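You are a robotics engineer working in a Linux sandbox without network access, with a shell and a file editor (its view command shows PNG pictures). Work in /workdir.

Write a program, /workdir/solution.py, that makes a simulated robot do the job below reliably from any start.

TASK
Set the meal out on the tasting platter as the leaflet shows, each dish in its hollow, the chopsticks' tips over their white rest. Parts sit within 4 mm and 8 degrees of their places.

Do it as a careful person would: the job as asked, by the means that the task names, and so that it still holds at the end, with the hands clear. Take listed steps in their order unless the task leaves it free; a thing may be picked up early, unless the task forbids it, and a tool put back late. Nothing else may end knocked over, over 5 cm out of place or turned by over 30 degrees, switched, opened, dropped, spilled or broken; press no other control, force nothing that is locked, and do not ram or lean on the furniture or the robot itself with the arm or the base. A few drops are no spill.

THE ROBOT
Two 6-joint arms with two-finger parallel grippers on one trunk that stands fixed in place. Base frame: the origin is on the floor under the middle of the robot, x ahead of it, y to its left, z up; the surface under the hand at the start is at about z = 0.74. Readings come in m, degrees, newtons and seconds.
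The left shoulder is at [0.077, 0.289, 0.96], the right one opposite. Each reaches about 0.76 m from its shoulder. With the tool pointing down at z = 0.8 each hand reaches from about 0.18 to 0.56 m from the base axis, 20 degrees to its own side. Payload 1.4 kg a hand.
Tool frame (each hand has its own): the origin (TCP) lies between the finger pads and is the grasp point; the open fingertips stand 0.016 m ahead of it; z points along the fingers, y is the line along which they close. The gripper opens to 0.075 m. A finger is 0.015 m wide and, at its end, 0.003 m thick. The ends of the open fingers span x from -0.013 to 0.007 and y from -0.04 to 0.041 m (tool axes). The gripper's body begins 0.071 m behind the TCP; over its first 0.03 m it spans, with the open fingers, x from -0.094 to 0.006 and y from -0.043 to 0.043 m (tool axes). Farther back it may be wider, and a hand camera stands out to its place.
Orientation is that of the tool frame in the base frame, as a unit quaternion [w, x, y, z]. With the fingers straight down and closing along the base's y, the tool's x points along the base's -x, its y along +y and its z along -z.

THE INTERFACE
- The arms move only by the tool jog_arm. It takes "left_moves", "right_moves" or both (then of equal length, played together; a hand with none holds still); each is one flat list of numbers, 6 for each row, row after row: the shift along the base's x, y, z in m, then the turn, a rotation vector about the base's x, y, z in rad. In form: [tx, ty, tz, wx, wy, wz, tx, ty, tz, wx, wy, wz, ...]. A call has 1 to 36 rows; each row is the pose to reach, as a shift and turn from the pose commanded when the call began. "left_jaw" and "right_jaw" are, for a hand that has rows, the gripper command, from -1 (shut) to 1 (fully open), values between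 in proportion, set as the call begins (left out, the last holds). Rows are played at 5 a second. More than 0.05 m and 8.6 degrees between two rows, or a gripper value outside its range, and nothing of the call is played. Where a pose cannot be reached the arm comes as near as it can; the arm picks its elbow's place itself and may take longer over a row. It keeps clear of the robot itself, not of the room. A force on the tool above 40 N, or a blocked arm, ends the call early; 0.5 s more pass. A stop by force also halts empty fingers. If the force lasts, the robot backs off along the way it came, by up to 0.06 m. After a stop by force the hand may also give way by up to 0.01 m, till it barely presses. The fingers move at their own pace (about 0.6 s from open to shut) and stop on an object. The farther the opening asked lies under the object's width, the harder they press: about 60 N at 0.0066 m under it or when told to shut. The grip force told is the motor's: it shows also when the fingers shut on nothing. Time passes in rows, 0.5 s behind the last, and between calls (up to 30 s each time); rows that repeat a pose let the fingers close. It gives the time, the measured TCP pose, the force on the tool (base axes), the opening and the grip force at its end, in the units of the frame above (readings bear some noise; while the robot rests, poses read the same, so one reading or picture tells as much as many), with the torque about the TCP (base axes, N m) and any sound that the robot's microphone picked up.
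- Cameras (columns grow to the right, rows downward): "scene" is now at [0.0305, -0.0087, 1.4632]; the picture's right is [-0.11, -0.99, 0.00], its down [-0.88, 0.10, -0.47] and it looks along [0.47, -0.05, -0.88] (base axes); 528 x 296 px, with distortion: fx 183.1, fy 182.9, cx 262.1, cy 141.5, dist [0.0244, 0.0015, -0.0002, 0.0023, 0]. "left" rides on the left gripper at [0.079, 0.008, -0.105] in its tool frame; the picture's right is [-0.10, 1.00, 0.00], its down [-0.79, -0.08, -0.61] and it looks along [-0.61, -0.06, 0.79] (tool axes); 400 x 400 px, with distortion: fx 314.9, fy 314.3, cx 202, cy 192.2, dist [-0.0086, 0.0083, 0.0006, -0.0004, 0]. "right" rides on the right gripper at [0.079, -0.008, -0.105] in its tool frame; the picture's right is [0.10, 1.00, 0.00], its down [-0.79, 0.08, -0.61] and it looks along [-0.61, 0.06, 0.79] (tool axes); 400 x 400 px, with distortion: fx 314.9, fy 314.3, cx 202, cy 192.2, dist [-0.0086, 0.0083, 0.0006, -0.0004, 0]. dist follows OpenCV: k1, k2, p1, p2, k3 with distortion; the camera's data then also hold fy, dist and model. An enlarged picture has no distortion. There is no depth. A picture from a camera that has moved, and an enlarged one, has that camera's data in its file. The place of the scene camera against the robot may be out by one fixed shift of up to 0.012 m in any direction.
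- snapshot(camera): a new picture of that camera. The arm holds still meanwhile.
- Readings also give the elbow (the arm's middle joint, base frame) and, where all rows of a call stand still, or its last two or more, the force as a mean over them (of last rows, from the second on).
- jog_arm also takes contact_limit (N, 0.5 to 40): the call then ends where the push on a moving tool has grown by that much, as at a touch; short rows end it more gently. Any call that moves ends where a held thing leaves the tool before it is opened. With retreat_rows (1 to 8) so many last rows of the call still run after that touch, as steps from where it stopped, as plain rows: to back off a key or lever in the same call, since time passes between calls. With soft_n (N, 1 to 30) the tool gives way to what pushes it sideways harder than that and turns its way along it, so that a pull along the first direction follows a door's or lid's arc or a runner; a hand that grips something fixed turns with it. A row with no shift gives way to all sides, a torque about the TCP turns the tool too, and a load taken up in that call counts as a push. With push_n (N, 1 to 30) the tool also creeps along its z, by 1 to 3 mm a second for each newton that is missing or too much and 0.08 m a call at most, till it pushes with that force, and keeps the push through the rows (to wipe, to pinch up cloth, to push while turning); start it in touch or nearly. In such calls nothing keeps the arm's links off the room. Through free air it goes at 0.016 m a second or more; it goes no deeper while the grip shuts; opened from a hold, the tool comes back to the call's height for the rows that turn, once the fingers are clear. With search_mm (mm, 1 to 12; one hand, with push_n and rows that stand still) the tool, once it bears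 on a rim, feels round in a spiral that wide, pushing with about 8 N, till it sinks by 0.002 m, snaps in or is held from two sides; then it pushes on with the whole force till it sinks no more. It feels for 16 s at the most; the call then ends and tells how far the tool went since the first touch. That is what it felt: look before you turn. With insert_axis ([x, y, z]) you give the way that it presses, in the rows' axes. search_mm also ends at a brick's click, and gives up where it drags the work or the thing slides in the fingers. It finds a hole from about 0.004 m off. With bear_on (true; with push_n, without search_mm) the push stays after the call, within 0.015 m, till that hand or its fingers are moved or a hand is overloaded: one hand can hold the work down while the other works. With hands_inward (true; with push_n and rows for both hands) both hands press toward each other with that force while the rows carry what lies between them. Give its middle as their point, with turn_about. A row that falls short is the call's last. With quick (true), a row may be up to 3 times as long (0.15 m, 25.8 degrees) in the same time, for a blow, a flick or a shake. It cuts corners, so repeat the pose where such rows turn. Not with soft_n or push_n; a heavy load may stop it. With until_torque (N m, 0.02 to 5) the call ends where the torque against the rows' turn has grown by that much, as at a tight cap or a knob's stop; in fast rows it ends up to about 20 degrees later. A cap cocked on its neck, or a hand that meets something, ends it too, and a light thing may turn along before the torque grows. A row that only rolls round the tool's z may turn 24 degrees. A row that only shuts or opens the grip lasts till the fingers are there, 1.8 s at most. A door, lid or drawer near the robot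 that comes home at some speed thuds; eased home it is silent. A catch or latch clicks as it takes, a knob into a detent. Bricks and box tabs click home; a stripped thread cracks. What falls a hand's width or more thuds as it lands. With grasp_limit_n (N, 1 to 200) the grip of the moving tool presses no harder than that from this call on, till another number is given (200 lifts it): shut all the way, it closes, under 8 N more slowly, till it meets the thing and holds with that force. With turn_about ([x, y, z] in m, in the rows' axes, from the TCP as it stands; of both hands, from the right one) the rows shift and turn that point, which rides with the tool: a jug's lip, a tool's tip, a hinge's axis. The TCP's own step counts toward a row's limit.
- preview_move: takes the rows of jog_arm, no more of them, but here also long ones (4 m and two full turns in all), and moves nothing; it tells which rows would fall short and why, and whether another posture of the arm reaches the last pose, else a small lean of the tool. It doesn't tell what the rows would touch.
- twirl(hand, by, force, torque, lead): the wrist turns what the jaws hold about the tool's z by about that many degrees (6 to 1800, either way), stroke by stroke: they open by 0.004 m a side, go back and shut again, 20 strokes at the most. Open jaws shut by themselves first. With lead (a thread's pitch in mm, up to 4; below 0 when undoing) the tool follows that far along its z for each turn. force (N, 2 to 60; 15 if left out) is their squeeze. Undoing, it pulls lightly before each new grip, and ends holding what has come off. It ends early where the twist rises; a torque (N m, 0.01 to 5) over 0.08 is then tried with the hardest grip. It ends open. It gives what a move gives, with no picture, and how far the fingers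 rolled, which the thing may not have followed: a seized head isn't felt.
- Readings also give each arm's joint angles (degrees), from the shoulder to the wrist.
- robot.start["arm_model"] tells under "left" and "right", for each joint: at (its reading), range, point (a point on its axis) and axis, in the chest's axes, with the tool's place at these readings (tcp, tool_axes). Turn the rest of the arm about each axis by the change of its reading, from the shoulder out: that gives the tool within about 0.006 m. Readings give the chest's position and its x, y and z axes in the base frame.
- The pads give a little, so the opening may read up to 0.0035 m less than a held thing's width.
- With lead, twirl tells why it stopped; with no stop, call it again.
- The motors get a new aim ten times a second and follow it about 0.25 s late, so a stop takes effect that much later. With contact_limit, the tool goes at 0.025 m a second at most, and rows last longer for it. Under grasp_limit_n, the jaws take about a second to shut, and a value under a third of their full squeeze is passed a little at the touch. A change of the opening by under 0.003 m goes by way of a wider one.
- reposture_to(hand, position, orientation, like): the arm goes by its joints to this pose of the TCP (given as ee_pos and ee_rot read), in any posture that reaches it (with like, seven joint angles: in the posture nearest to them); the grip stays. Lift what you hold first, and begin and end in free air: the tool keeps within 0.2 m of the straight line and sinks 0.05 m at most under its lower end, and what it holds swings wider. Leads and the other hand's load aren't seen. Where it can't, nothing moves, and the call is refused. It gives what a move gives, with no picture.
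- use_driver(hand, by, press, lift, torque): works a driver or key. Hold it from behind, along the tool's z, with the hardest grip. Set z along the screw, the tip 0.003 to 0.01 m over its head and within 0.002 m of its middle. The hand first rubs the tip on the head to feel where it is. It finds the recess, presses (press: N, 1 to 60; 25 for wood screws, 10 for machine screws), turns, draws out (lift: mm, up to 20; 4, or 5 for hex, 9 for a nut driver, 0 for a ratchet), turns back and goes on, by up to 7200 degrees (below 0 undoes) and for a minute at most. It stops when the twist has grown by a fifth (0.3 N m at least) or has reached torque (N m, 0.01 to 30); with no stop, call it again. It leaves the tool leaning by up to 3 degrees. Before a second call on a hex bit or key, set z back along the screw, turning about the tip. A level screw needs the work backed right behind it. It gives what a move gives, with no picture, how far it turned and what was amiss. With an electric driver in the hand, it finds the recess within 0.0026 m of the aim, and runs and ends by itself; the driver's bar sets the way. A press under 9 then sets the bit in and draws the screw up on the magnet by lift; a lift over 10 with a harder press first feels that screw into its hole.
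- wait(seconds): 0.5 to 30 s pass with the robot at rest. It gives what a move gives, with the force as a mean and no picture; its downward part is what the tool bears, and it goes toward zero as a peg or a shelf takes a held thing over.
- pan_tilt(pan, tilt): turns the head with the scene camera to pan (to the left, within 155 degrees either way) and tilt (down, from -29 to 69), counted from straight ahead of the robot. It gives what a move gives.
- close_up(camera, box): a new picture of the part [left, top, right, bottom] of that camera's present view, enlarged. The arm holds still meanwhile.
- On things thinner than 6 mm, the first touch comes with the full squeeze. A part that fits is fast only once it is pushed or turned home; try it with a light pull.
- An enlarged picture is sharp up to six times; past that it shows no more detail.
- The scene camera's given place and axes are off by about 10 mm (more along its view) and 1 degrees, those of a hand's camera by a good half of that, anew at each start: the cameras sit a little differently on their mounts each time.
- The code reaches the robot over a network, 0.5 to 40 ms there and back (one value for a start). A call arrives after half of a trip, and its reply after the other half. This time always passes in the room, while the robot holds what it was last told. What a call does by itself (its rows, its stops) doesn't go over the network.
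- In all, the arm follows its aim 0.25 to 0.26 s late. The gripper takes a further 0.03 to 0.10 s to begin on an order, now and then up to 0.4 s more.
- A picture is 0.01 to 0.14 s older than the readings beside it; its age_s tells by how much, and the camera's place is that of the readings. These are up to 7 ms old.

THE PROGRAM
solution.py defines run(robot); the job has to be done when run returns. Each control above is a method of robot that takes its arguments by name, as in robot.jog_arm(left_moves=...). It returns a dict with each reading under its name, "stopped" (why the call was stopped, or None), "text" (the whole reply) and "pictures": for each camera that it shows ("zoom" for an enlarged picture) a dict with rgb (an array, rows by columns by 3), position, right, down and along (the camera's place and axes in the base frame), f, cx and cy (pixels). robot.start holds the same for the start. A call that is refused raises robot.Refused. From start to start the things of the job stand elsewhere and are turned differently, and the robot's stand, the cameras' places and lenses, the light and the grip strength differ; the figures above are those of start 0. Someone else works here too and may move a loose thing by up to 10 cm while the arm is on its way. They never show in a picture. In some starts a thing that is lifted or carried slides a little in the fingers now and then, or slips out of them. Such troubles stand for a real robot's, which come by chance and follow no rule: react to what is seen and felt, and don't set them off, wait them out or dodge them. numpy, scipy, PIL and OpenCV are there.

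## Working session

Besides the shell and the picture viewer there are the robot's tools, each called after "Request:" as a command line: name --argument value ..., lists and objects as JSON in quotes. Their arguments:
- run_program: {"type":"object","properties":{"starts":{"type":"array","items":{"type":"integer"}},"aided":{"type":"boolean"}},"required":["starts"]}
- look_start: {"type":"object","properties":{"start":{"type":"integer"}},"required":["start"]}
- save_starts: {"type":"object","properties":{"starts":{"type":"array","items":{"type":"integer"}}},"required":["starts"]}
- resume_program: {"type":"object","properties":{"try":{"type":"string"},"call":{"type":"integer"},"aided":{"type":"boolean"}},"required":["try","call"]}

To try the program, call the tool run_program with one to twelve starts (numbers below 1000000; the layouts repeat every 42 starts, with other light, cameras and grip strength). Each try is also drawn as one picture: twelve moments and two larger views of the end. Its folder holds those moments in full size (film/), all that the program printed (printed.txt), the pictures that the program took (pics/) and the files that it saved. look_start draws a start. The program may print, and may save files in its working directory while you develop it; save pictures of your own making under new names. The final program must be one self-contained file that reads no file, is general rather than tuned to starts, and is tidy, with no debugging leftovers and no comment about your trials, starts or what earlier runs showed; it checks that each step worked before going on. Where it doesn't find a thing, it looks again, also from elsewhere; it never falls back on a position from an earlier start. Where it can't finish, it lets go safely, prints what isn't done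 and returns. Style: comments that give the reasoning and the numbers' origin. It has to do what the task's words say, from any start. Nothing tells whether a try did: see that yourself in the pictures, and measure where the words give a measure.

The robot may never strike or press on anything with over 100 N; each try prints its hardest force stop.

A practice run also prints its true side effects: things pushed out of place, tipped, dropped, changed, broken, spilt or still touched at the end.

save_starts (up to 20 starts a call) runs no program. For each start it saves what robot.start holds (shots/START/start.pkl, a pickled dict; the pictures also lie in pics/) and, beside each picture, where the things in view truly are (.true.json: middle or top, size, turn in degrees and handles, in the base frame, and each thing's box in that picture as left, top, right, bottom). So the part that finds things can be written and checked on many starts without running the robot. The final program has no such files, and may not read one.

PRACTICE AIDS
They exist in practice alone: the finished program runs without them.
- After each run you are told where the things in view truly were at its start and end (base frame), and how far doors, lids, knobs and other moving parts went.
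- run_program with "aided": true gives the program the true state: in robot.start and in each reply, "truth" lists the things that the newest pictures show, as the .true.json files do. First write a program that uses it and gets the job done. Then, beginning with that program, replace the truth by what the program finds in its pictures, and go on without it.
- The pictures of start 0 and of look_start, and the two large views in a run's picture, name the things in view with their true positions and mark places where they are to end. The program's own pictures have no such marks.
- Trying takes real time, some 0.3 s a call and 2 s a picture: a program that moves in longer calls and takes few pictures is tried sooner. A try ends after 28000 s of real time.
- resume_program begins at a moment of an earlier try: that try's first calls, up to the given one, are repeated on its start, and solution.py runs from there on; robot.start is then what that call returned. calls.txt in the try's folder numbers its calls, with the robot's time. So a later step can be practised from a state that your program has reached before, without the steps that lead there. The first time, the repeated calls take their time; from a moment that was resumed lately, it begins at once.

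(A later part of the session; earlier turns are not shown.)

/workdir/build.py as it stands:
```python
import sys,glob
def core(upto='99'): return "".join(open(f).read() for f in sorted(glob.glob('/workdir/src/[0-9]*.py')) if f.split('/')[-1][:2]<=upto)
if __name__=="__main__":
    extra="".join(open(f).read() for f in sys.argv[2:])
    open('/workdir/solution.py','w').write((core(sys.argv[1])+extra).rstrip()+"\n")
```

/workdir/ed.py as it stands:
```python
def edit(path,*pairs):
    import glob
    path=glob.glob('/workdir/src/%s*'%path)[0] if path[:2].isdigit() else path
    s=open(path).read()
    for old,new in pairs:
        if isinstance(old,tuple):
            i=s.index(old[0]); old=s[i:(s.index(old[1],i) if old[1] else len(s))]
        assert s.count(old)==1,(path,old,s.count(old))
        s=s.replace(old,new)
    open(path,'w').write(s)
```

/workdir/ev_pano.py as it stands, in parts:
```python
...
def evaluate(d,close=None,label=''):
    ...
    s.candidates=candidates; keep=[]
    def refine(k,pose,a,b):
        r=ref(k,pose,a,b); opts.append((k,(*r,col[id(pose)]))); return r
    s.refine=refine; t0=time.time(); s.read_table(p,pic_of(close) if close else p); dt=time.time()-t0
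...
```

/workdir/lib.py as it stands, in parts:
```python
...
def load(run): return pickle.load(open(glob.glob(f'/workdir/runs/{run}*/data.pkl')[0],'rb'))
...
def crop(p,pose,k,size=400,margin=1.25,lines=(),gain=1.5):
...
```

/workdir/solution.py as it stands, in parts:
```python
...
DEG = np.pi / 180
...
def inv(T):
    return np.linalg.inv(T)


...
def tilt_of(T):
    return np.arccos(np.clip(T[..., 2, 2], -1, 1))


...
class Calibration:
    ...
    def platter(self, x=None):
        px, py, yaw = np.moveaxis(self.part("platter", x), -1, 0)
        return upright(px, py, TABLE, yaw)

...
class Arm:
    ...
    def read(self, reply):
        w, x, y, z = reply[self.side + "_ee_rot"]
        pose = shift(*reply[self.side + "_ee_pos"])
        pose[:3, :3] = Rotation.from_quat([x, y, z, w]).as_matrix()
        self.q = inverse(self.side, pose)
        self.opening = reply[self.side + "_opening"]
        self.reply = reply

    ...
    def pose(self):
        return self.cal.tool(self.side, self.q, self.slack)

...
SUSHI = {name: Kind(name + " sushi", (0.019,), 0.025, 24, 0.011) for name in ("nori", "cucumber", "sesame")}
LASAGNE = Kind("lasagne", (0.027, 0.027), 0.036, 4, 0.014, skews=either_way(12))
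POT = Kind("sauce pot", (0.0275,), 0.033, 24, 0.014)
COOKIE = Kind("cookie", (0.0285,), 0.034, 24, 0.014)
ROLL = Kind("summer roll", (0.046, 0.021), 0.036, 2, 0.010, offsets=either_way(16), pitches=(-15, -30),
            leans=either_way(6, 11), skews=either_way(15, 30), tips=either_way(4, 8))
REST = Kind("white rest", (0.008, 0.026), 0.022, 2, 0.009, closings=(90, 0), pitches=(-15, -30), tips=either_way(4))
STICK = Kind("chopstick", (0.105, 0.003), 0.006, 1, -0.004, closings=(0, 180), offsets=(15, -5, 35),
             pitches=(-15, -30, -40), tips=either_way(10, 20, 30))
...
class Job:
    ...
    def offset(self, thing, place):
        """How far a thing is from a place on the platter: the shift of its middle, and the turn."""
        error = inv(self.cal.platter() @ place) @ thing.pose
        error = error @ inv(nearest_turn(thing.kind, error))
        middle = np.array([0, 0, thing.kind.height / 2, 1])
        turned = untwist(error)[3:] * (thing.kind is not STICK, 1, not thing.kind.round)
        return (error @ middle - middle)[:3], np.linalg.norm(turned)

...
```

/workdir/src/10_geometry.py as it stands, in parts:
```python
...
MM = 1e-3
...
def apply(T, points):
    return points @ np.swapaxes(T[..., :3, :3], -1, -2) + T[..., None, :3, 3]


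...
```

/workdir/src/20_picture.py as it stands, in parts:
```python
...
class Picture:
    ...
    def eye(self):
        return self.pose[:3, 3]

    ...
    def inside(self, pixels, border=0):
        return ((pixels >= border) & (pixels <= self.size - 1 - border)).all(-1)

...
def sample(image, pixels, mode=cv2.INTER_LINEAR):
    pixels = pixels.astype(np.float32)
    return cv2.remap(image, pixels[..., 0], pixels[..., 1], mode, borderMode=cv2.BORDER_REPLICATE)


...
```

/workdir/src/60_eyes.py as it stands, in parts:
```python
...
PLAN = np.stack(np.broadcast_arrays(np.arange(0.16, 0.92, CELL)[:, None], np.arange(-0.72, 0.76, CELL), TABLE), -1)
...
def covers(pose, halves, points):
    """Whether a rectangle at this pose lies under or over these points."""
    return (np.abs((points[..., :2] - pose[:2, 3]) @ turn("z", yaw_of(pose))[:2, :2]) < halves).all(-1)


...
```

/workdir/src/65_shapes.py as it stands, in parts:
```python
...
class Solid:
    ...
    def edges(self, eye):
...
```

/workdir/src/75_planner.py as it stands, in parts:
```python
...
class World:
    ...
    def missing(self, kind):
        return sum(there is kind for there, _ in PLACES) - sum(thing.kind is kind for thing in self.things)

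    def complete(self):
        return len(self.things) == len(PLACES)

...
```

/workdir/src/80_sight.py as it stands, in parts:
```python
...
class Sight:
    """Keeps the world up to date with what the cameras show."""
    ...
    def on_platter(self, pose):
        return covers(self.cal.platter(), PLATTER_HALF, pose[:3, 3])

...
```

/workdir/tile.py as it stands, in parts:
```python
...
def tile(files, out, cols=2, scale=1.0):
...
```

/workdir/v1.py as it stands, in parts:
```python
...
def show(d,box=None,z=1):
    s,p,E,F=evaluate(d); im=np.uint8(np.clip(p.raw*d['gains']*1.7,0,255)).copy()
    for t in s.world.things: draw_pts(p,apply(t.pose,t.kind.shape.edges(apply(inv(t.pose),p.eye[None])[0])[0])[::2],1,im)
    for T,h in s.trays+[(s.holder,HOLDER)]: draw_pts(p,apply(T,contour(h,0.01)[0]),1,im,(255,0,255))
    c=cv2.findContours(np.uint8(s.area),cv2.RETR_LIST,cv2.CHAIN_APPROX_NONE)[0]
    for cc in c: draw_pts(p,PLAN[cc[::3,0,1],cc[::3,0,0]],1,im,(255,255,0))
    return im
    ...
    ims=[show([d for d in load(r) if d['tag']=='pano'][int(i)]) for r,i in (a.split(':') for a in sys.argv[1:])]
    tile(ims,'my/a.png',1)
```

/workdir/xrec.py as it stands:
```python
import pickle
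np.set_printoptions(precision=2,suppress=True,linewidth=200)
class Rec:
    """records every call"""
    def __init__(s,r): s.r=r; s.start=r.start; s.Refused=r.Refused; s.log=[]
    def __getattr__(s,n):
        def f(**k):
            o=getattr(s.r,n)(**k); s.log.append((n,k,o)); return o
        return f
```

```bash
cd /workdir && df -h . | tail -1; du -sh runs; cat > x3.py <<'EOF'
NAMES={'nori':SUSHI['nori'],'cucumber':SUSHI['cucumber'],'sesame':SUSHI['sesame'],'lasagne':LASAGNE,'peanut':POT,'mint':ROLL,'small':COOKIE,'red':STICK}
def kind_of(t): return REST if t['name']=='chopstick rest' else NAMES.get(t['name'].split()[0]) if 'tray' not in t['name'] else None
LOG=open('log.txt','w'); DATA=[]; G={}
def fm(x): return '['+' '.join('%.1f'%v for v in x)+']' if isinstance(x,np.ndarray) else '%.2f'%x if isinstance(x,float) else x
_print=print
def note(*a): _print(len(G['r'].log),*map(fm,a),file=LOG,flush=True)
def print(*a):
    note('!!',*a)
    if 'Looking' not in a[0]: _print(*a)
def truth(n=1): return list({(t['name'],tuple(t['centre'])):t for c in G['r'].log[-n:] for t in c[2].get('truth',[])}.values())
def keep(tag,pic,thing=None,arm=None,guess=None,tr=None,**k):
    j=G['j']; data=dict(rgb=np.uint8(np.clip(np.round(pic.raw),0,255)),f=pic.focal[0],fy=pic.focal[1],cx=pic.centre[0],cy=pic.centre[1],dist=pic.distortion)
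    DATA.append(dict(tag=tag,call=len(G['r'].log),data=data,pose=pic.pose,name=pic.name,gains=j.eyes.gains[pic.name],kind=thing and thing.kind.name,guess=guess,tool=arm and arm.pose,opening=arm and arm.opening,truth=tr or truth(),platter=j.cal.platter(),things=[(t.kind.name,t.pose) for t in j.world.things],**k))
def rel(p,T):
    """a true point, moved by the error of the platter's estimate"""
    pl=[t for t in T if t['name']=='tasting platter']
    if pl: G['pl']=np.array(pl[0]['centre'][:2])
    return p+np.r_[G['j'].cal.platter()[:2,3]-G['pl'],0] if 'pl' in G else p
def err(thing,T):
    c=[t for t in T if kind_of(t) is thing.kind]
    if not c: return np.zeros(0),0
    t=min(c,key=lambda t:np.linalg.norm(t['centre']-thing.middle)); return (thing.middle-rel(np.array(t['centre']),T))*1e3,t['tilt']
def wrapm(cls,name):
    def deco(f):
        old=getattr(cls,name); setattr(cls,name,lambda s,*a,**k:f(old,s,*a,**k))
    return deco
_ft=fit_thing
def fit_thing(*a): f=_ft(*a); G['fits'].append(f); return f
G['fits']=[]
@wrapm(Sight,'look')
def _(old,s,arm):
    G['pic']=p=old(s,arm); G['fits']=[]
    if p.astray: note('astray')
    return p
@wrapm(Sight,'read_table')
def _(old,s,pano,close):
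    T=truth(8); old(s,pano,close); keep('pano',pano,tr=T); keep('close',close,tr=T); j=G['j']; out=[]
    for t in s.world.things:
        e,tilt=err(t,T)
        if np.linalg.norm(e)>(2.2 if s.on_platter(t.pose) else 7) or tilt>3 and t.kind is not STICK: out+=[t.kind.name[:6],e,tilt]
    if not s.world.complete(): out+=['MISSING']+[k.name for k in SEARCH_ORDER if s.world.missing(k)]
    if out and all(a.calibrated for a in j.arms.values()): note('survey',*out)
    if 'last' in G:
        part=G.pop('last'); goal=(j.cal.platter()@part.place@part.kind.middle)[:3]; c=[t for t in s.world.things if t.kind is part.kind]; tt=[t for t in T if kind_of(t) is part.kind]
        if c:
            t=min(c,key=lambda t:np.linalg.norm(t.middle-goal)); o=j.offset(t,part.place)
            if tt: x=min(tt,key=lambda x:np.linalg.norm(x['centre']-goal)); note('  =>','seen',(t.middle-goal)*1e3,'%.0fd'%(o[1]/DEG),'true',(rel(np.array(x['centre']),T)-goal)*1e3,'tilt',x['tilt'])
            else: note('  =>','seen',(t.middle-goal)*1e3,'%.0fd'%(o[1]/DEG))
@wrapm(Sight,'look_round')
def _(old,s,arm):
    n=len(s.world.things); old(s,arm); keep('round',G['pic'],None,arm); note('round',*[x for t in s.world.things[n:] for x in (t.kind.name,err(t,truth())[0])])
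@wrapm(Sight,'locate')
def _(old,s,thing,arm,sigma):
    g=thing.pose
    try: old(s,thing,arm,sigma)
    finally: keep('locate',G['pic'],thing,arm,g,sigma=sigma); note(' loc',G['fits'][-1].share,err(thing,truth())[0])
@wrapm(Sight,'in_hand')
def _(old,s,thing,arm,hold):
    h=old(s,thing,arm,hold); keep('held',G['pic'],thing,arm,arm.pose@inv(hold)); e,tilt=err(thing,truth())
    note(' held',*[f.share for f in G['fits']],'d',((inv(h)-inv(hold))@thing.kind.middle)[:3]*1e3,'e',e,tilt); return h
@wrapm(Planner,'choose')
def _(old,s,thing,goal):
    r=old(s,thing,goal); note('---',thing.kind.name,thing.pose[:2,3]*100,float(r[0]),r[1],'' if r[2] is None else 'tilt %.0f'%(180-tilt_of(thing.pose@r[2])/DEG)); return r
@wrapm(Job,'put')
def _(old,s,arm,thing,place):
    if not any(place is p for _,p in PLACES): note(' RELAY/BACK',(s.cal.platter()@place)[:3,3]*100)
    G['place']=place; old(s,arm,thing,place)
@wrapm(Job,'let_go')
def _(old,s,arm,thing):
    note(' down',((arm.pose@inv(s.hold)-s.cal.platter()@G['place'])@thing.kind.middle)[:3]*1e3,'F',float(arm.reply[arm.side+'_force'][2]),'tilt %.0f'%(180-tilt_of(arm.pose)/DEG)); old(s,arm,thing)
@wrapm(Job,'move')
def _(old,s,thing,part):
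    old(s,thing,part); G['last']=part
@wrapm(Job,'back_off')
def _(old,s,arm,thing,origin):
    note(' back_off open',float(arm.opening*1e3),arm.pose[:3,3]*100); old(s,arm,thing,origin)
def run(robot):
    import traceback
    G['r']=robot=Rec(robot); G['j']=job=Job(robot)
    try: job.run()
    except Exception: note(traceback.format_exc()); _print(traceback.format_exc()[-300:])
    finally:
        for i,c in enumerate(robot.log):
            for line in c[2]['text'].split('\n'):
                if any(w in line for w in('leant','stopped','sound','slid','heard')): _print('CALL',i+1,line[:160],file=LOG)
        LOG.flush(); pickle.dump(DATA,open('data.pkl','wb'))
EOF
python3 build.py 90 xrec.py x3.py && python3 -m pyflakes solution.py 2>/dev/null | grep -v "redefinition\|'_'" | head; python3 -c "import ast;ast.parse(open('/workdir/solution.py').read())"; rm -f log.txt
sed -i "s/def refine(k,pose,a,b):/def refine(k,pose,a):/; s/r=ref(k,pose,a,b)/r=ref(k,pose,a)/" ev_pano.py; OMP_NUM_THREADS=1 python3 ev_pano.py 'runs/013*'
```

```text
/dev/vda        252G  3.3G   78G   4% /
1.4G	runs
013_start0 1 9.7s white rest at [0.42, -0.068, 0.77] tilt 0: e [-13.  -0.   3.] 2 0.79/0.47 0.53/0.44 0.55/0.33
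013_start4 2 9.2s white rest at [0.432, -0.057, 0.77] tilt 0: e [-11.  -0.   3.] 1 0.40/0.51 0.68/0.46 0.68/0.42
013_start5 0 7.9s summer roll at [0.685, -0.265, 0.758] tilt 0: e [-4.  3.  0.] -11 0.81/0.58 0.00/0.45 0.27/0.44
013_start5 1 6.9s summer roll at [0.685, -0.265, 0.758] tilt 0: e [-4.  3.  0.] -12 0.77/0.58 0.00/0.44 0.29/0.43
013_start5 2 7.2s summer roll at [0.685, -0.265, 0.758] tilt 0: e [-4.  3.  0.] -11 0.77/0.58 0.00/0.44 0.24/0.43
013_start5 3 10.1s summer roll at [0.685, -0.265, 0.758] tilt 0: e [-4.  3.  0.] -12 0.75/0.58 0.00/0.44 0.31/0.43
013_start6 0 7.0s white rest at [0.216, -0.441, 0.751] tilt 0: e [99. 99. 99.] 0 0.35/0.49 0.29/0.49 0.48/0.49
013_start6 1 6.6s summer roll at [0.493, -0.091, 0.777] tilt 0: e [-5. -0. -0.] -9 0.75/0.66 0.49/0.57 0.27/0.54; white rest at [0.216, -0.441, 0.751] tilt 0: e [99. 99. 99.] 0 0.38/0.60 0.37/0.48 0.31/0.46
013_start6 8 8.0s summer roll at [0.493, -0.091, 0.777] tilt 0: e [-4. -0.  0.] -9 0.78/0.66 0.49/0.56 0.25/0.54; white rest at [0.216, -0.441, 0.751] tilt 0: e [99. 99. 99.] 0 0.38/0.60 0.39/0.48 0.26/0.46
013_start6 16 8.3s summer roll at [0.493, -0.091, 0.777] tilt 0: e [-5. -0.  0.] -9 0.74/0.66 0.53/0.57 0.31/0.54
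nori sushi      44 share [0.75 0.83 0.89] col [0.2  0.31 0.5 ] mean [-0.  -1.8  0.4  0. ] sd [2.2 1.4 0.4 0. ] false
cucumber sushi  44 share [0.78 0.84 0.97] col [0.19 0.36 0.42] mean [ 0.8 -1.6  0.5  0. ] sd [2.6 1.5 0.  0. ] false
sesame sushi    44 share [0.69 0.75 0.85] col [0.44 0.46 0.63] mean [ 0.9 -1.5  0.5  0. ] sd [2.3 1.4 0.  0. ] false
lasagne         22 share [0.89 0.94 0.99] col [0.33 0.45 0.52] mean [ 0.8  0.4 -0.   1.2] sd [1.8 1.1 0.  0.7] false
sauce pot       22 share [0.8  0.84 0.89] col [0.47 0.76 0.84] mean [-1.   0.7  1.1  0. ] sd [2.6 1.4 0.5 0. ] false
cookie          22 share [0.87 0.89 0.95] col [0.62 0.8  0.86] mean [0.1 1.5 0.  0. ] sd [1.9 0.9 0.  0. ] false
summer roll     15 share [0.72 0.74 0.87] col [0.46 0.51 0.63] mean [-0.3  0.5 -0.1 -0.4] sd [1.8 0.9 0.2 1.1] false 0.53/0.57 0.53/0.56 0.52/0.56
white rest      17 share [0.7  0.86 0.97] col [0.38 0.57 0.59] mean [ 0.8  1.1  0.  -0.2] sd [1.6 1.4 0.  0.5] false 0.56/0.62 0.55/0.62 0.58/0.59
chopstick       44 share [0.89 0.92 0.99] col [0.26 0.52 0.63] mean [ 1.2  1.3 -0.  -0.1] sd [0.7 1.5 0.  0.4] false
```

```bash
cd /workdir && cat > v2.py <<'EOF'
from ev_pano import *
ims=[]
for r,i,k in (('013_start6',0,REST),('013_start6',1,ROLL),('013_start5',0,ROLL),('013_start0',1,REST)):
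    d=[d for d in load(r) if d['tag']=='pano'][i]; got=[]
    import lib
    old=Sight.refine
    def ref(s,kind,pose,p):
        o=old(s,kind,pose,p)
        if kind is k: got.append((pose,o))
        return o
    Sight.refine=ref; s,p,E,F=evaluate(d); Sight.refine=old
    for pose,(sh,P) in got[:3]:
        print(pose[:3,3],'%.2f'%sh)
        E=lambda T:apply(T,k.shape.edges(apply(inv(T),p.eye[None])[0])[0])
        ims.append(crop(p,pose,k,220,1.6,[(E(P),(0,255,255)),(E(pose),(255,0,255))]))
tile(ims,'my/a.png',6)
EOF
OMP_NUM_THREADS=1 python3 v2.py | cut -c1-60
```

```text
 11.0s white rest at [0.216, -0.441, 0.751] tilt 0: e [99. 9
[ 0.8  -0.68  0.74] 0.35
[ 0.82 -0.58  0.74] 0.29
[ 0.8  -0.56  0.74] 0.48
 10.8s summer roll at [0.493, -0.091, 0.777] tilt 0: e [-5. 
[ 0.48 -0.09  0.76] 0.75
[ 0.78 -0.58  0.74] 0.49
[ 0.18 -0.62  0.74] 0.27
 10.8s summer roll at [0.685, -0.265, 0.758] tilt 0: e [-4. 
[ 0.68 -0.26  0.74] 0.81
[ 0.78 -0.63  0.74] 0.00
[ 0.81 -0.54  0.74] 0.27
 11.3s white rest at [0.42, -0.068, 0.77] tilt 0: e [-13.  -
[ 0.4  -0.07  0.76] 0.79
[ 0.28 -0.7   0.74] 0.53
[ 0.26 -0.66  0.74] 0.55
```

View /workdir/my/a.png

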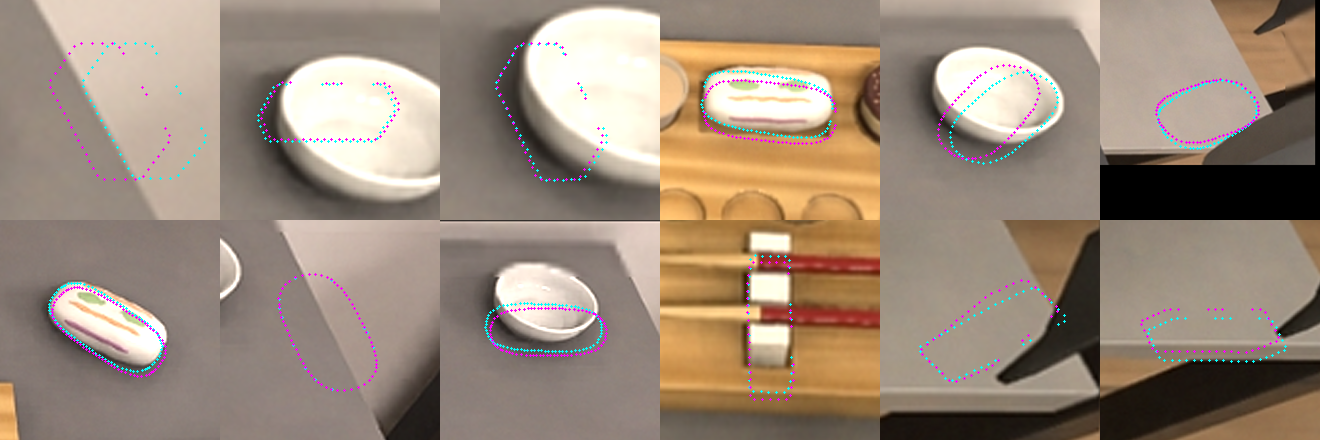

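```bash
cd /workdir && python3 - <<'EOF'
from ed import edit
edit('80',
(("    values, vectors = np.linalg.eigh(covariance[:3","    starts = [pose"),'''    lever = np.repeat([1, max(kind.halves) * (not kind.round)], 3)
    values, vectors = np.linalg.eigh(covariance * np.outer(lever, lever))
    steps = [covariance @ (lever * vector) / np.sqrt(value)
             for value, vector in zip(values, vectors.T) if value > (2.5 * MM) ** 2]
'''),
("so the two ways in which the thing may lie farthest off are searched apart.","so each way in which the thing may lie far off is searched apart."),
(("        top = ground + (0, 0, 0.024","        taken ="),"        top = ground + (0, 0, COLOUR_LEVELS.get(kind, kind.height - 2 * MM))\n"),
("        free = self.area & picture.inside(pixels) & (sample(taken, pixels, cv2.INTER_NEAREST) == 0)\n","        free = picture.inside(pixels) & (sample(taken, pixels, cv2.INTER_NEAREST) == 0)\n"),
("yaws, template, 1.42 * halves.max() + 0.015)\n","yaws, template, 1.42 * halves.max() + 0.015)\n        merits *= self.area\n"),
("        options = []\n        for _ in range(self.world.missing","""        options = []
        for place in (self.cal.platter() @ place for there, place in PLACES if there is kind is not STICK):
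            merit = merits[:, covers(place, (0.005, 0.005), PLAN)].max(initial=0)
            options += [(merit, place)] * bool(merit > LIKE)
        for _ in range(self.world.missing"""),
("LIKE = 0.14 ","""# Where a kind's colour is read, if not at its top: the sauce, a chopstick on its holder, and the middle
# of what is white all over.
COLOUR_LEVELS = {POT: 0.024, STICK: 0.021, ROLL: 0.024, REST: 0.017}
LIKE = 0.14 """),
)
EOF
OMP_NUM_THREADS=1 python3 ev_pano.py 'runs/013_start[0-5]*' > my/l.txt & OMP_NUM_THREADS=1 python3 ev_pano.py 'runs/013_start[6-8]*' > my/h.txt; wait; cat my/l.txt my/h.txt | grep -E "013|roll|rest|false 0"
```

```text
summer roll     13 share [0.76 0.76 0.82] col [0.47 0.5  0.58] mean [-1.1  0.5 -0.1 -0.4] sd [1.5 1.  0.3 1.5] false 0.55/0.46
white rest      13 share [0.84 0.88 0.97] col [0.44 0.48 0.57] mean [ 0.6  1.2  0.  -0.2] sd [1.6 1.6 0.  0.5] false 0.60/0.55 0.79/0.46 0.53/0.45
summer roll     9 share [0.69 0.74 0.83] col [0.62 0.63 0.65] mean [ 1.1 -0.2 -0.  -0.6] sd [1.7 0.8 0.  0.6] false
white rest      9 share [0.7  0.84 0.9 ] col [0.38 0.42 0.7 ] mean [ 1.5  0.6 -0.  -0. ] sd [2.2 1.3 0.  0.4] false 0.63/0.49 0.72/0.43 0.51/0.40
```

```bash
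cd /workdir && python3 build.py 90 xrec.py x3.py
```

```text
(no output)
```

Request:
run_program --starts '[0,1,8,9]' --aided true

```text
start 0: the program ran to its end; ended at 910 s after 493 calls; force stops 0; side effects: none; picture: runs/018_start0/film.png
truly, at the start (base frame, m): tasting platter middle [0.504, -0.111, 0.76], turned -92.0 degrees; nori sushi piece middle [0.606, 0.345, 0.752], turned -150.0 degrees; cucumber sushi piece middle [0.338, 0.206, 0.752], turned -47.0 degrees; sesame sushi piece middle [0.487, 0.157, 0.756], turned 106.0 degrees; nori sushi piece middle [0.524, 0.349, 0.752], turned -137.0 degrees; cucumber sushi piece middle [0.342, 0.309, 0.752], turned 32.0 degrees; lasagne square middle [0.505, -0.495, 0.762], turned -120.0 degrees; peanut sauce pot middle [0.665, -0.467, 0.756], turned 123.0 degrees; mint summer roll middle [0.493, -0.408, 0.762], turned 9.0 degrees; small cookie sandwich middle [0.389, -0.479, 0.761], turned 122.0 degrees; chopstick rest middle [0.289, -0.26, 0.751], turned 171.0 degrees; red chopstick middle [0.298, -0.024, 0.761], turned -83.0 degrees; red chopstick middle [0.322, -0.02, 0.761], turned -83.0 degrees; chopstick holder middle [0.312, -0.037, 0.751], turned -83.0 degrees; takeaway tray middle [0.453, -0.46, 0.745], turned -81.0 degrees; sushi tray middle [0.5, 0.21, 0.745], turned -90.0 degrees
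truly, at the end (base frame, m): tasting platter middle [0.504, -0.111, 0.76], turned -92.0 degrees; nori sushi piece middle [0.48, -0.192, 0.771], turned 163.0 degrees; cucumber sushi piece middle [0.479, -0.244, 0.771], turned -64.0 degrees; sesame sushi piece middle [0.481, -0.137, 0.771], turned 148.0 degrees; sesame sushi piece middle [0.485, -0.083, 0.771], turned 58.0 degrees; nori sushi piece middle [0.486, 0.026, 0.771], turned -169.0 degrees; cucumber sushi piece middle [0.486, -0.03, 0.771], turned -15.0 degrees; lasagne square middle [0.574, 0.011, 0.777], turned -93.0 degrees; peanut sauce pot middle [0.572, -0.065, 0.774], turned 167.0 degrees; mint summer roll middle [0.568, -0.149, 0.777], turned -91.0 degrees; small cookie sandwich middle [0.566, -0.247, 0.776], turned 75.0 degrees; chopstick rest middle [0.419, -0.068, 0.77], turned -92.0 degrees; red chopstick middle [0.406, -0.108, 0.78], turned -92.0 degrees; red chopstick middle [0.43, -0.108, 0.78], turned -92.0 degrees; takeaway tray middle [0.453, -0.46, 0.745], turned -81.0 degrees
The meal is set out.

start 1: the program ran to its end; ended at 870 s after 490 calls; force stops 0; side effects: none; picture: runs/018_start1/film.png
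truly, at the start (base frame, m): tasting platter middle [0.471, 0.057, 0.76], turned -85.0 degrees; nori sushi piece middle [0.516, 0.338, 0.756], turned -40.0 degrees; cucumber sushi piece middle [0.464, 0.412, 0.756], turned 31.0 degrees; sesame sushi piece middle [0.614, 0.364, 0.752], turned 50.0 degrees; sesame sushi piece middle [0.276, 0.283, 0.752], turned -40.0 degrees; nori sushi piece middle [0.316, 0.478, 0.752], turned 35.0 degrees; cucumber sushi piece middle [0.25, 0.377, 0.752], turned -102.0 degrees; lasagne square middle [0.449, -0.216, 0.762], turned 104.0 degrees; peanut sauce pot middle [0.359, -0.331, 0.76], turned -66.0 degrees; mint summer roll middle [0.636, -0.23, 0.758], turned -160.0 degrees; small cookie sandwich middle [0.571, -0.426, 0.757], turned -3.0 degrees; chopstick rest middle [0.24, -0.062, 0.751], turned -170.0 degrees; red chopstick middle [0.277, 0.062, 0.761], turned -90.0 degrees; red chopstick middle [0.301, 0.062, 0.761], turned -90.0 degrees; chopstick holder middle [0.289, 0.047, 0.751], turned -90.0 degrees; sushi tray middle [0.45, 0.36, 0.745], turned -90.0 degrees
truly, at the end (base frame, m): tasting platter middle [0.471, 0.057, 0.76], turned -85.0 degrees; nori sushi piece middle [0.437, 0.19, 0.771], turned -51.0 degrees; cucumber sushi piece middle [0.443, 0.135, 0.771], turned -24.0 degrees; sesame sushi piece middle [0.453, 0.028, 0.771], turned 10.0 degrees; sesame sushi piece middle [0.448, 0.083, 0.771], turned -34.0 degrees; nori sushi piece middle [0.456, -0.027, 0.771], turned 40.0 degrees; cucumber sushi piece middle [0.461, -0.078, 0.771], turned 99.0 degrees; lasagne square middle [0.529, 0.186, 0.777], turned -176.0 degrees; peanut sauce pot middle [0.534, 0.109, 0.774], turned -9.0 degrees; mint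 summer roll middle [0.54, 0.025, 0.777], turned -85.0 degrees; small cookie sandwich middle [0.549, -0.071, 0.776], turned 32.0 degrees; chopstick rest middle [0.382, 0.09, 0.77], turned 95.0 degrees; red chopstick middle [0.373, 0.049, 0.78], turned -86.0 degrees; red chopstick middle [0.398, 0.051, 0.78], turned -86.0 degrees; sushi tray middle [0.45, 0.36, 0.745], turned -90.0 degrees
The meal is set out.

start 8: the program ran to its end; ended at 773 s after 426 calls; force stops 0; side effects: none; picture: runs/018_start8/film.png
truly, at the start (base frame, m): tasting platter middle [0.425, -0.011, 0.76], turned -85.0 degrees; nori sushi piece middle [0.436, 0.44, 0.752], turned -92.0 degrees; cucumber sushi piece middle [0.359, 0.435, 0.752], turned -107.0 degrees; sesame sushi piece middle [0.435, 0.259, 0.756], turned -173.0 degrees; sesame sushi piece middle [0.226, 0.297, 0.752], turned -175.0 degrees; nori sushi piece middle [0.565, 0.284, 0.752], turned 27.0 degrees; cucumber sushi piece middle [0.244, 0.408, 0.752], turned 109.0 degrees; lasagne square middle [0.376, -0.346, 0.762], turned 167.0 degrees; peanut sauce pot middle [0.322, -0.466, 0.756], turned -108.0 degrees; mint summer roll middle [0.476, -0.285, 0.762], turned -9.0 degrees; small cookie sandwich middle [0.503, -0.368, 0.761], turned 79.0 degrees; chopstick rest middle [0.226, -0.372, 0.751], turned -150.0 degrees; red chopstick middle [0.199, 0.12, 0.761], turned -79.0 degrees; red chopstick middle [0.222, 0.124, 0.761], turned -79.0 degrees; chopstick holder middle [0.214, 0.107, 0.751], turned -79.0 degrees; sushi tray middle [0.399, 0.308, 0.745], turned -90.0 degrees
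truly, at the end (base frame, m): tasting platter middle [0.425, -0.011, 0.76], turned -85.0 degrees; nori sushi piece middle [0.39, 0.122, 0.771], turned -147.0 degrees; cucumber sushi piece middle [0.397, 0.068, 0.771], turned -176.0 degrees; sesame sushi piece middle [0.4, 0.015, 0.771], turned 147.0 degrees; sesame sushi piece middle [0.405, -0.038, 0.771], turned 116.0 degrees; nori sushi piece middle [0.412, -0.094, 0.771], turned -12.0 degrees; cucumber sushi piece middle [0.416, -0.148, 0.771], turned -36.0 degrees; lasagne square middle [0.481, 0.122, 0.777], turned -175.0 degrees; peanut sauce pot middle [0.488, 0.045, 0.774], turned -41.0 degrees; mint summer roll middle [0.493, -0.041, 0.777], turned 97.0 degrees; small cookie sandwich middle [0.504, -0.136, 0.776], turned -171.0 degrees; chopstick rest middle [0.337, 0.021, 0.77], turned -85.0 degrees; red chopstick middle [0.352, -0.021, 0.78], turned -84.0 degrees; red chopstick middle [0.328, -0.022, 0.78], turned -84.0 degrees; sushi tray middle [0.399, 0.308, 0.745], turned -90.0 degrees; chopstick holder middle [0.214, 0.107, 0.751], turned -79.0 degrees
The meal is set out.

start 9: the program ran to its end; ended at 873 s after 481 calls; force stops 0; side effects: none; picture: runs/018_start9/film.png
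truly, at the start (base frame, m): tasting platter middle [0.519, -0.077, 0.76], turned 90.0 degrees; nori sushi piece middle [0.411, 0.185, 0.756], turned 156.0 degrees; cucumber sushi piece middle [0.65, 0.195, 0.752], turned -86.0 degrees; sesame sushi piece middle [0.342, 0.201, 0.752], turned 151.0 degrees; sesame sushi piece middle [0.542, 0.398, 0.752], turned 35.0 degrees; nori sushi piece middle [0.444, 0.291, 0.756], turned 120.0 degrees; cucumber sushi piece middle [0.66, 0.258, 0.752], turned 160.0 degrees; lasagne square middle [0.565, -0.351, 0.762], turned 81.0 degrees; peanut sauce pot middle [0.325, -0.368, 0.756], turned 91.0 degrees; mint summer roll middle [0.68, -0.328, 0.758], turned 120.0 degrees; chopstick rest middle [0.305, -0.205, 0.751], turned -35.0 degrees; red chopstick middle [0.296, -0.045, 0.761], turned -84.0 degrees; red chopstick middle [0.319, -0.042, 0.761], turned -84.0 degrees; chopstick holder middle [0.309, -0.058, 0.751], turned -84.0 degrees; sushi tray middle [0.476, 0.243, 0.745], turned -89.0 degrees; takeaway tray middle [0.5, -0.375, 0.745], turned -90.0 degrees
truly, at the end (base frame, m): tasting platter middle [0.519, -0.077, 0.76], turned 90.0 degrees; nori sushi piece middle [0.543, -0.212, 0.771], turned 111.0 degrees; cucumber sushi piece middle [0.542, 0.058, 0.771], turned -101.0 degrees; sesame sushi piece middle [0.541, -0.049, 0.771], turned 132.0 degrees; sesame sushi piece middle [0.542, -0.104, 0.771], turned -39.0 degrees; nori sushi piece middle [0.541, 0.004, 0.771], turned 90.0 degrees; cucumber sushi piece middle [0.541, -0.157, 0.771], turned 104.0 degrees; lasagne square middle [0.453, -0.202, 0.777], turned 89.0 degrees; peanut sauce pot middle [0.454, -0.124, 0.774], turned 136.0 degrees; mint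 summer roll middle [0.453, -0.041, 0.777], turned 90.0 degrees; small cookie sandwich middle [0.454, 0.057, 0.776], turned -60.0 degrees; chopstick rest middle [0.606, -0.116, 0.77], turned -90.0 degrees; red chopstick middle [0.594, -0.076, 0.78], turned 90.0 degrees; red chopstick middle [0.618, -0.075, 0.781], turned 91.0 degrees; sushi tray middle [0.476, 0.243, 0.745], turned -89.0 degrees
The meal is set out.
```

```bash
cd /workdir; ls runs/018_start0 runs/018_start0/film | tr '\n' ' '; tail -3 runs/018_start0/calls.txt; cat > show.sh <<'EOF'
# usage: show.sh RUN [grep]   one line per move
for d in runs/$1*; do echo "== $d"; sed -E 's/^[0-9]+ (---|!!)/\n&/; s/^[0-9]+ +(loc|held|down|=>)/\1/; s/ sushi//g; s/\b0\././g' $d/log.txt | cut -c1-170 | tr '\n' '|' | sed 's/||/\n/g; s/  */ /g' | grep -E "${2:-.}"; done
EOF
bash show.sh 018_start0; bash show.sh 018_start1
```

```text
runs/018_start0: calls.txt data.pkl film film.png log.txt pics printed.txt solution.py  runs/018_start0/film: 00_0s.png 01_49s.png 02_96s.png 03_158s.png 04_221s.png 05_319s.png 06_427s.png 07_562s.png 08_632s.png 09_743s.png 10_845s.png 11_910s.png 491 909.8 s close_up
492 910.1 s close_up
493 910.4 s close_up
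== runs/018_start0
|59 --- sauce pot [66.3 -46.7] 2.06 right tilt 35|loc .91 [-1.9 1.1 -.2]|loc .87 [-.2 1.0 -.2]|held .78 .85 d [-.5 .3 .3] e [.9 1.9 -.3] 1|held .77 .80 d [-.0 -.0 -.1] e [-.8 -1.3 -.1] 0|held .76 .84 d [.0 -.0 .2] e [-.6 -1.5 -1.1] 0|held .73 .78 d [-.1 -.0 .2] e [-.2 -.8 -.4] 1|held .73 .81 d [-.1 .0 .1] e [-.6 -1.3 -1.2] 0|down [-.2 -.6 -.7] F 2.30 tilt 34|97 survey sauce [-2.2 -.6 1.5] 0|=> seen [-1.9 .2 .0] 0d true [.3 .8 -1.5] tilt 0
97 --- lasagne [50.4 -49.6] 2.08 right tilt 34|loc .94 [.5 1.4 -1.1]|loc .90 [.7 .4 -.9]|held .87 .88 d [.0 .6 -.8] e [1.1 2.1 .2] 1|held .84 .90 d [.1 .1 -.8] e [.2 -.5 -.5] 1|held .90 .90 d [.1 -.0 -.5] e [.2 -.6 .1] 0|down [-1.0 -.7 .1] F 1.50 tilt 35|127 survey sauce [-2.1 -.6 1.5] 0|=> seen [-.1 -1.5 -.0] 0d true [-.6 .1 .0] tilt 0
127 --- cookie [38.9 -47.8] .17 right tilt 0|loc .94 [-.2 2.4 1.6]|loc .88 [.3 1.7 1.1]|held .92 .92 d [-.3 .1 -.1] e [.4 1.3 .9] 0|held .82 .85 d [-.1 -.0 .4] e [-.5 .5 -.3] 1|down [.5 -.4 .7] F .60 tilt 0|154 survey sauce [-2.2 -.6 1.5] 0|=> seen [.3 -.2 -.0] 0d true [.8 -1.0 .0] tilt 0
154 --- summer roll [49.3 -41.1] .47 right tilt 0|loc .94 [.4 .8 -1.2]|loc .88 [.4 1.1 -.9]|held .77 .75 d [-.4 .3 -.2] e [.6 .9 -.9] 0|held .77 .83 d [.0 .2 .2] e [.5 -.6 -1.8] 1|down [-.3 -.2 -1.6] F 2.60 tilt 1|181 survey sauce [-2.2 -.6 1.5] 0|=> seen [-2.7 .3 -.0] 0d true [-.7 .5 .0] tilt 0
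181 --- nori [52.3 34.4] .21 left tilt 10|loc .91 [1.4 -1.3 .4]|loc .83 [2.0 -1.1 .3]|held .89 .91 d [-.1 .1 .0] e [1.7 -1.3 -1.4] 0|held .93 .93 d [-.0 .1 .1] e [-.4 -1.2 -.3] 1|down [-.9 .8 -.2] F 1.00 tilt 10|208 survey sauce [-2.3 -.7 1.5] 0|=> seen [-.9 -.1 .0] 0d true [-1.3 1.8 -.5] tilt 0
208 --- nori [60.5 34.0] 2.90 left tilt 40|loc 1.00 [.1 -.7 1.3]|loc .98 [.1 -.5 1.3]|held 1.00 1.00 d [-.6 -.0 -.3] e [-.5 -1.1 .6] 0|held .98 .93 d [-.1 -.0 .2] e [-2.6 1.3 .5] 1|down [-.5 .5 .2] F 5.00 tilt 40|237 survey summer [-2.2 -.1 -.0] 0 sauce [-2.5 -.6 1.5] 0|=> seen [.3 -1.5 .0] 0d true [.6 -1.1 -.5] tilt 0
237 --- cucumber [34.4 30.4] .71 left tilt 20|loc .95 [1.9 .2 1.6]|loc .90 [2.1 .2 2.0]|held 1.00 .98 d [-.1 .0 -.2] e [.7 1.1 1.0] 1|held 1.00 1.00 d [.1 .0 .0] e [-.4 .0 .4] 0|held .96 .98 d [.1 -.1 -.1] e [-.9 .1 .4] 0|down [.2 .3 .3] F 2.10 tilt 21|267 survey summer [-2.6 -.2 -.0] 0 sauce [-2.8 -.7 1.5] 0|=> seen [.6 -1.1 .0] 0d true [.6 -.5 -.5] tilt 0
267 --- cucumber [33.9 20.3] 1.39 right tilt 28|loc .94 [-.8 -2.3 .2]|loc .89 [-.6 -2.7 -.1]|held .89 .89 d [-.1 -.1 .0] e [-.8 -2.0 -.6] 0|held .89 .94 d [-.0 .3 -.1] e [-1.9 -1.1 .5] 1|down [.0 -.4 .9] F 4.00 tilt 28|294 survey summer [-2.9 -.2 -.0] 0 sauce [-3.1 -.7 1.5] 0|=> seen [.6 1.3 .0] 0d true [1.8 .6 -.5] tilt 0
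294 --- sesame [48.7 15.3] 1.36 left tilt 28|loc .79 [-.5 .2 .6]|loc .75 [.1 -.2 .3]|held .87 .87 d [-.6 .0 -.7] e [-.1 -.3 .4] 0|held .85 .87 d [.0 -.0 .0] e [-1.7 -1.3 -.2] 1|down [.1 -.0 -.2] F 3.10 tilt 29|321 survey summer [-3.1 -.3 -.0] 0 sauce [-3.3 -.7 1.5] 0|=> seen [-.2 .5 .0] 0d true [1.6 .3 -.5] tilt 0
321 --- sesame [51.1 24.3] 2.10 left tilt 35|loc .78 [-.7 -.0 .8]|loc .70 [-.1 -.0 1.1]|held .89 .94 d [.0 .1 -.2] e [-.4 -.1 .4] 0|held .88 .87 d [-.0 -.1 -.1] e [-1.8 -.3 -.3] 1|held .92 .92 d [.1 -.0 -.1] e [-2.7 -.3 .4] 1|held .98 .98 d [-.0 -.2 -.0] e [-2.5 -1.0 .6] 1|held .91 .89 d [.1 .2 -.1] e [-2.8 -.4 -.4] 1|down [-.6 -.6 2.0] F 1.80 tilt 36|362 survey summer [-3.2 -.3 -.0] 0 sauce [-3.3 -.6 1.5] 0|=> seen [-1.0 .1 .0] 0d true [-.3 .0 -.5] tilt 0
362 --- white rest [29.0 -25.9] .41 right tilt 0|loc .98 [-.9 .9 .2]|loc .93 [-.3 .5 .1]|held .96 1.00 d [-.3 .1 -.1] e [.1 .7 .3] 0|held 1.00 1.00 d [.1 .0 .1] e [-.2 .4 -1.1] 1|down [-1.3 -.4 -1.5] F 1.70 tilt 1|389 survey summer [-3.1 -.3 -.0] 0 sauce [-3.3 -.7 1.5] 0|=> seen [-.9 -1.2 -.0] 0d true [-1.1 -.1 .0] tilt 0
389 --- chopstick [29.9 -2.4] .20 right tilt 0|loc 1.00 [-.2 .2 -.1]|loc 1.00 [-.2 -.2 -.2]|held 1.00 1.00 d [-.0 .1 -.0] e [-1.0 -.6 -.8] 0|held 1.00 1.00 d [.1 .0 .1] e [-.5 -.1 -1.1] 1|down [-.4 -.6 -.7] F 1.70 tilt 0|416 survey summer [-3.1 -.3 -.0] 0 sauce [-3.3 -.7 1.5] 0|=> seen [-2.0 .8 -.0] 0d true [-.6 -.8 .0] tilt 0
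416 --- chopstick [32.3 -2.1] .15 right tilt 0|loc 1.00 [-.5 .3 -.1]|loc 1.00 [-.4 -.1 -.3]|held .94 .97 d [.1 -.0 .1] e [-.4 -.0 -.7] 0|held 1.00 1.00 d [.1 .1 .1] e [-.2 -.1 -.6] 1|down [-.8 -.4 .1] F 2.10 tilt 0|443 survey summer [-3.1 -.3 -.0] 0 sauce [-3.3 -.7 1.5] 0 chopst [-2.2 1.7 -.1] 0|=> seen [-2.8 .9 -.1] 0d true [-.6 -.8 .0] tilt 0
443 --- chopstick [42.9 -10.9] .31 right tilt 0|loc 1.00 [-.5 .2 -.1]|loc .99 [-.6 -.2 -.3]|held 1.00 1.00 d [.1 .1 .1] e [-.2 -.5 -.2] 1|held 1.00 1.00 d [.0 -.0 .1] e [-.2 -.8 -1.0] 0|down [-.5 .8 -1.0] F 2.60 tilt 0|468 survey summer [-3.1 -.3 -.0] 0 nori s [-.8 -2.0 .5] 0 sauce [-3.3 -.7 1.5] 0|=> seen [-2.2 2.8 -.0] 0d true [-.6 2.1 .0] tilt 0
468 --- chopstick [43.0 -10.7] .25 right tilt 0|loc 1.00 [.0 -.2 -.1]|loc 1.00 [.3 -.7 -.5]|held 1.00 1.00 d [.1 .1 .1] e [-.6 -.4 -.4] 1|held 1.00 1.00 d [.1 .0 .1] e [-.2 .6 -1.0] 1|down [-.2 .2 -.6] F 3.10 tilt 0|493 survey summer [-3.1 -.3 -.0] 0 nori s [-.8 -2.0 .5] 0 sauce [-3.3 -.7 1.5] 0 chopst [-1.7 1.6 -.1] 0|=> seen [-2.3 1.7 -.1] 0d true [-.6 .2 .0] tilt 0
493 !! The meal is set out.|
== runs/018_start1
|59 --- sauce pot [35.2 -32.9] 2.52 right tilt 35|loc .90 [-1.1 1.4 -.3]|loc .80 [-.6 .4 -.5]|held .58 .64 d [-.9 .1 -.1] e [-.1 1.4 -.9] 1|held .86 .82 d [-.1 -.1 .2] e [-.7 -.2 -.5] 1|down [-1.6 -1.0 -1.9] F 1.10 tilt 34|86 survey sauce [-2.5 -.7 1.5] 0|=> seen [-3.2 -.8 .0] 0d true [-.7 -.1 -1.5] tilt 0
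86 --- sauce pot [52.2 11.0] .17 left tilt 10|loc .66 [-2.9 .3 2.1]|loc .62 [-2.4 .1 1.1]|held .88 .88 d [-1.2 .1 -.1] e [-.9 .4 .1] 1|held .92 .91 d [-.3 .0 .3] e [-.6 .9 -.3] 0|held .88 .89 d [-.2 .1 .2] e [-.1 .6 -.7] 0|down [.3 -.2 -.1] F 1.70 tilt 10|114 survey sauce [-2.0 .0 1.5] 0|=> seen [-.8 -1.0 .0] 0d true [1.2 -1.1 -1.5] tilt 0
114 --- lasagne [44.3 -21.4] 2.70 left tilt 40|loc .93 [.7 .4 1.0]|loc .88 [.4 -.4 .5]|held .88 .88 d [-.5 .1 -.3] e [1.3 -1.5 .8] 2|held .88 .85 d [.4 -.0 -.6] e [-1.9 .1 .3] 1|down [.9 .2 .1] F 3.80 tilt 40|142 survey sauce [-1.9 .1 1.5] 0|=> seen [2.5 -.5 -.1] 1d true [2.7 -.5 .0] tilt 0
142 --- cookie [56.4 -42.3] .67 right tilt 20|loc .95 [-.8 .9 -.7]|loc .90 [-.6 1.4 -.5]|held .93 .93 d [-.8 .3 -.6] e [.0 2.0 .3] 0|held .95 .95 d [.0 .0 .1] e [.4 .5 .5] 0|held .93 .93 d [.0 -.0 -.1] e [.0 .7 -.3] 1|held .93 .91 d [.1 -.0 -.1] e [-.4 .4 .1] 1|down [.8 -.3 .5] F 1.40 tilt 20|174 survey sauce [-1.9 .1 1.5] 0|=> seen [.3 .2 -.0] 0d true [1.1 -1.3 .0] tilt 0
174 --- summer roll [62.9 -22.9] 2.47 right tilt 29|loc .80 [-.9 -.2 .5]|loc .68 [-1.3 .1 1.4]|held .60 .72 d [-2.1 .2 4.0] e [3.0 3.0 -1.5] 1|held .57 .57 d [.5 .1 .6] e [-1.8 3.2 -1.9] 3|down [-.9 .8 -1.3] F 1.50 tilt 28|201 survey sauce [-2.0 .0 1.5] 0|=> seen [-1.5 -1.5 -.0] 0d true [.2 -1.5 .0] tilt 0
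201 --- nori [50.8 33.7] .04 left tilt 0|loc .83 [-.6 .6 .3]|loc .86 [.1 .5 -.6]|held .98 .98 d [-.0 .0 .2] e [.0 .5 -1.1] 0|held 1.00 .93 d [-.1 -.1 .2] e [.3 -.1 -.6] 1|held .98 .95 d [-.1 .0 .3] e [.3 -.5 -.6] 1|down [-.4 .5 -.9] F 2.20 tilt 0|231 survey sauce [-2.0 .0 1.5] 0|=> seen [-1.4 .6 .0] 0d true [-1.2 .8 -.5] tilt 0
231 --- nori [30.9 47.6] .18 left tilt 0|loc .69 [-1.3 -.2 -.0]|loc .82 [-.8 .7 -1.0]|held .98 .98 d [-.7 .1 -.0] e [-1.2 .5 -1.7] 0|held .95 .95 d [-.1 -.0 .3] e [.9 .1 -1.2] 2|held .98 .98 d [-.2 -.0 .3] e [.5 .4 -.6] 0|down [1.5 -1.0 -1.3] F 1.10 tilt 0|262 survey sauce [-2.2 .1 1.5] 0|=> seen [-.3 -1.7 .0] 0d true [-.1 -1.8 -.5] tilt 0
262 --- cucumber [45.6 41.0] .04 left tilt 0|loc .94 [-1.6 -.0 .1]|loc .82 [-1.0 .6 -.5]|held .88 .96 d [.1 -.1 .0] e [-2.0 1.3 -1.0] 0|held .93 .93 d [-.1 .1 .4] e [-.8 .0 .1] 1|down [-.1 -.6 -.7] F 3.00 tilt 0|289 survey summer [-2.3 .2 -.0] 0 sauce [-2.6 .0 1.5] 0|=> seen [-.8 -2.4 .0] 0d true [.3 -.6 -.5] tilt 0
289 --- cucumber [24.3 37.5] 1.34 left tilt 20|loc .87 [-1.4 .1 1.5]|loc .90 [-.9 .9 1.9]|held .91 .93 d [.2 -.5 -.1] e [-1.0 .0 1.5] 1|held .93 .98 d [.0 .2 -.1] e [-1.1 1.0 .1] 2|down [-.1 -.1 .5] F 2.20 tilt 21|316 survey summer [-2.5 .4 -.0] 0 cucumb [-1.4 -1.8 .5] 0 cucumb [-1.0 4.0 .5] 0 sauce [-2.7 .0 1.5] 0|=> seen [.4 2.8 .0] 0d true [1.5 -1.2 -.5] tilt 0
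316 --- cucumber [45.5 -7.6] .21 right tilt 0|loc .74 [.1 2.1 -.4]|loc .68 [.6 1.4 -.0]|held .90 .90 d [.2 .1 .0] e [.4 .6 -1.5] 0|held .76 .95 d [1.5 -.0 -2.1] e [-.8 -.5 .5] 0|held .95 .95 d [.0 .0 -.1] e [-.6 .1 1.4] 1|held .95 .95 d [.0 -.0 .0] e [-.6 -.7 1.2] 1|down [-.0 .1 1.3] F 1.60 tilt 2|349 survey summer [-2.5 .3 -.0] 0 sauce [-2.7 .0 1.5] 0|=> seen [-.4 1.5 .0] 0d true [.4 .8 -.5] tilt 0
349 --- sesame [26.9 28.2] .07 left tilt 0|loc .87 [-1.5 -.7 .8]|loc .84 [-.5 -.4 .8]|held .85 .88 d [-.5 .0 -.1] e [-1.0 -.6 -.0] 0|held .85 .85 d [-.1 -.0 .1] e [.1 -.5 -1.1] 2|down [.5 .0 -.3] F 1.60 tilt 0|376 survey cookie [-1.5 1.7 -.0] 0 summer [-2.6 .3 -.0] 0 sauce [-2.9 .0 1.5] 0|=> seen [.3 .6 -.0] 0d true [.8 1.0 -.5] tilt 0
376 --- sesame [60.6 36.3] .71 left tilt 20|loc .72 [-2.7 1.3 -.1]|loc .68 [-1.5 1.4 -1.0]|held .98 .96 d [-.7 -.1 -.3] e [-.6 2.0 -1.3] 1|held .89 .87 d [-.0 .2 .1] e [-1.7 .6 .4] 0|down [-.3 -.1 .2] F 2.30 tilt 19|403 survey cookie [-1.6 1.7 -.0] 0 summer [-2.6 .3 -.0] 0 cucumb [-1.5 -1.6 .5] 0 sauce [-2.9 .0 1.5] 0|=> seen [.6 -.3 .0] 0d true [1.4 -.4 -.5] tilt 0
403 --- white rest [23.4 -6.2] 2.01 left tilt 15|loc .86 [-1.5 .0 .7]|loc .91 [-1.9 -1.0 .4]|held .96 1.00 d [-.4 .0 -.3] e [-1.7 -.3 -.1] 1|held .85 .92 d [-.0 .1 .0] e [-.0 -.5 -.3] 2|held .88 .93 d [-.0 .0 -.1] e [-.0 .4 .8] 1|down [-.7 .7 .4] F 2.50 tilt 15|433 survey cookie [-1.6 1.7 -.0] 0 summer [-2.7 .3 -.0] 0 sauce [-2.9 -.0 1.5] 0|=> seen [-.6 .7 -.0] 0d true [-.5 .4 .0] tilt 0
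433 --- chopstick [27.1 6.3] .14 left tilt 0|loc 1.00 [-.8 .2 -.5]|loc .96 [-1.0 -.9 -.4]|held .85 .85 d [.4 -.3 .1] e [-.9 -1.0 -1.1] 0|held 1.00 1.00 d [.1 .0 .0] e [.1 -.1 -1.7] 2|held 1.00 1.00 d [.0 .0 -.0] e [-.4 -.1 -1.6] 1|down [-.2 .0 -.8] F 1.80 tilt 0|463 survey cookie [-1.6 1.5 -.0] 0 summer [-2.7 .2 -.0] 0 sauce [-2.9 -.0 1.5] 0|=> seen [-1.8 1.6 -.1] 0d true [-.8 -.0 .0] tilt 0
463 --- chopstick [29.5 6.4] .09 left tilt 0|loc 1.00 [-.7 .9 -.5]|loc .98 [-.8 -.1 -.6]|held 1.00 1.00 d [.1 -.2 -.0] e [-.7 -.3 -1.9] 0|held 1.00 1.00 d [-.0 -.0 -.0] e [-.2 -.1 -1.8] 2|down [.4 -.0 -1.2] F 2.00 tilt 0|490 survey summer [-2.6 .2 -.0] 0 sauce [-2.8 -.0 1.5] 0|=> seen [-.8 1.3 -.0] 0d true [.3 .0 .0] tilt 0
490 !! The meal is set out.|
```

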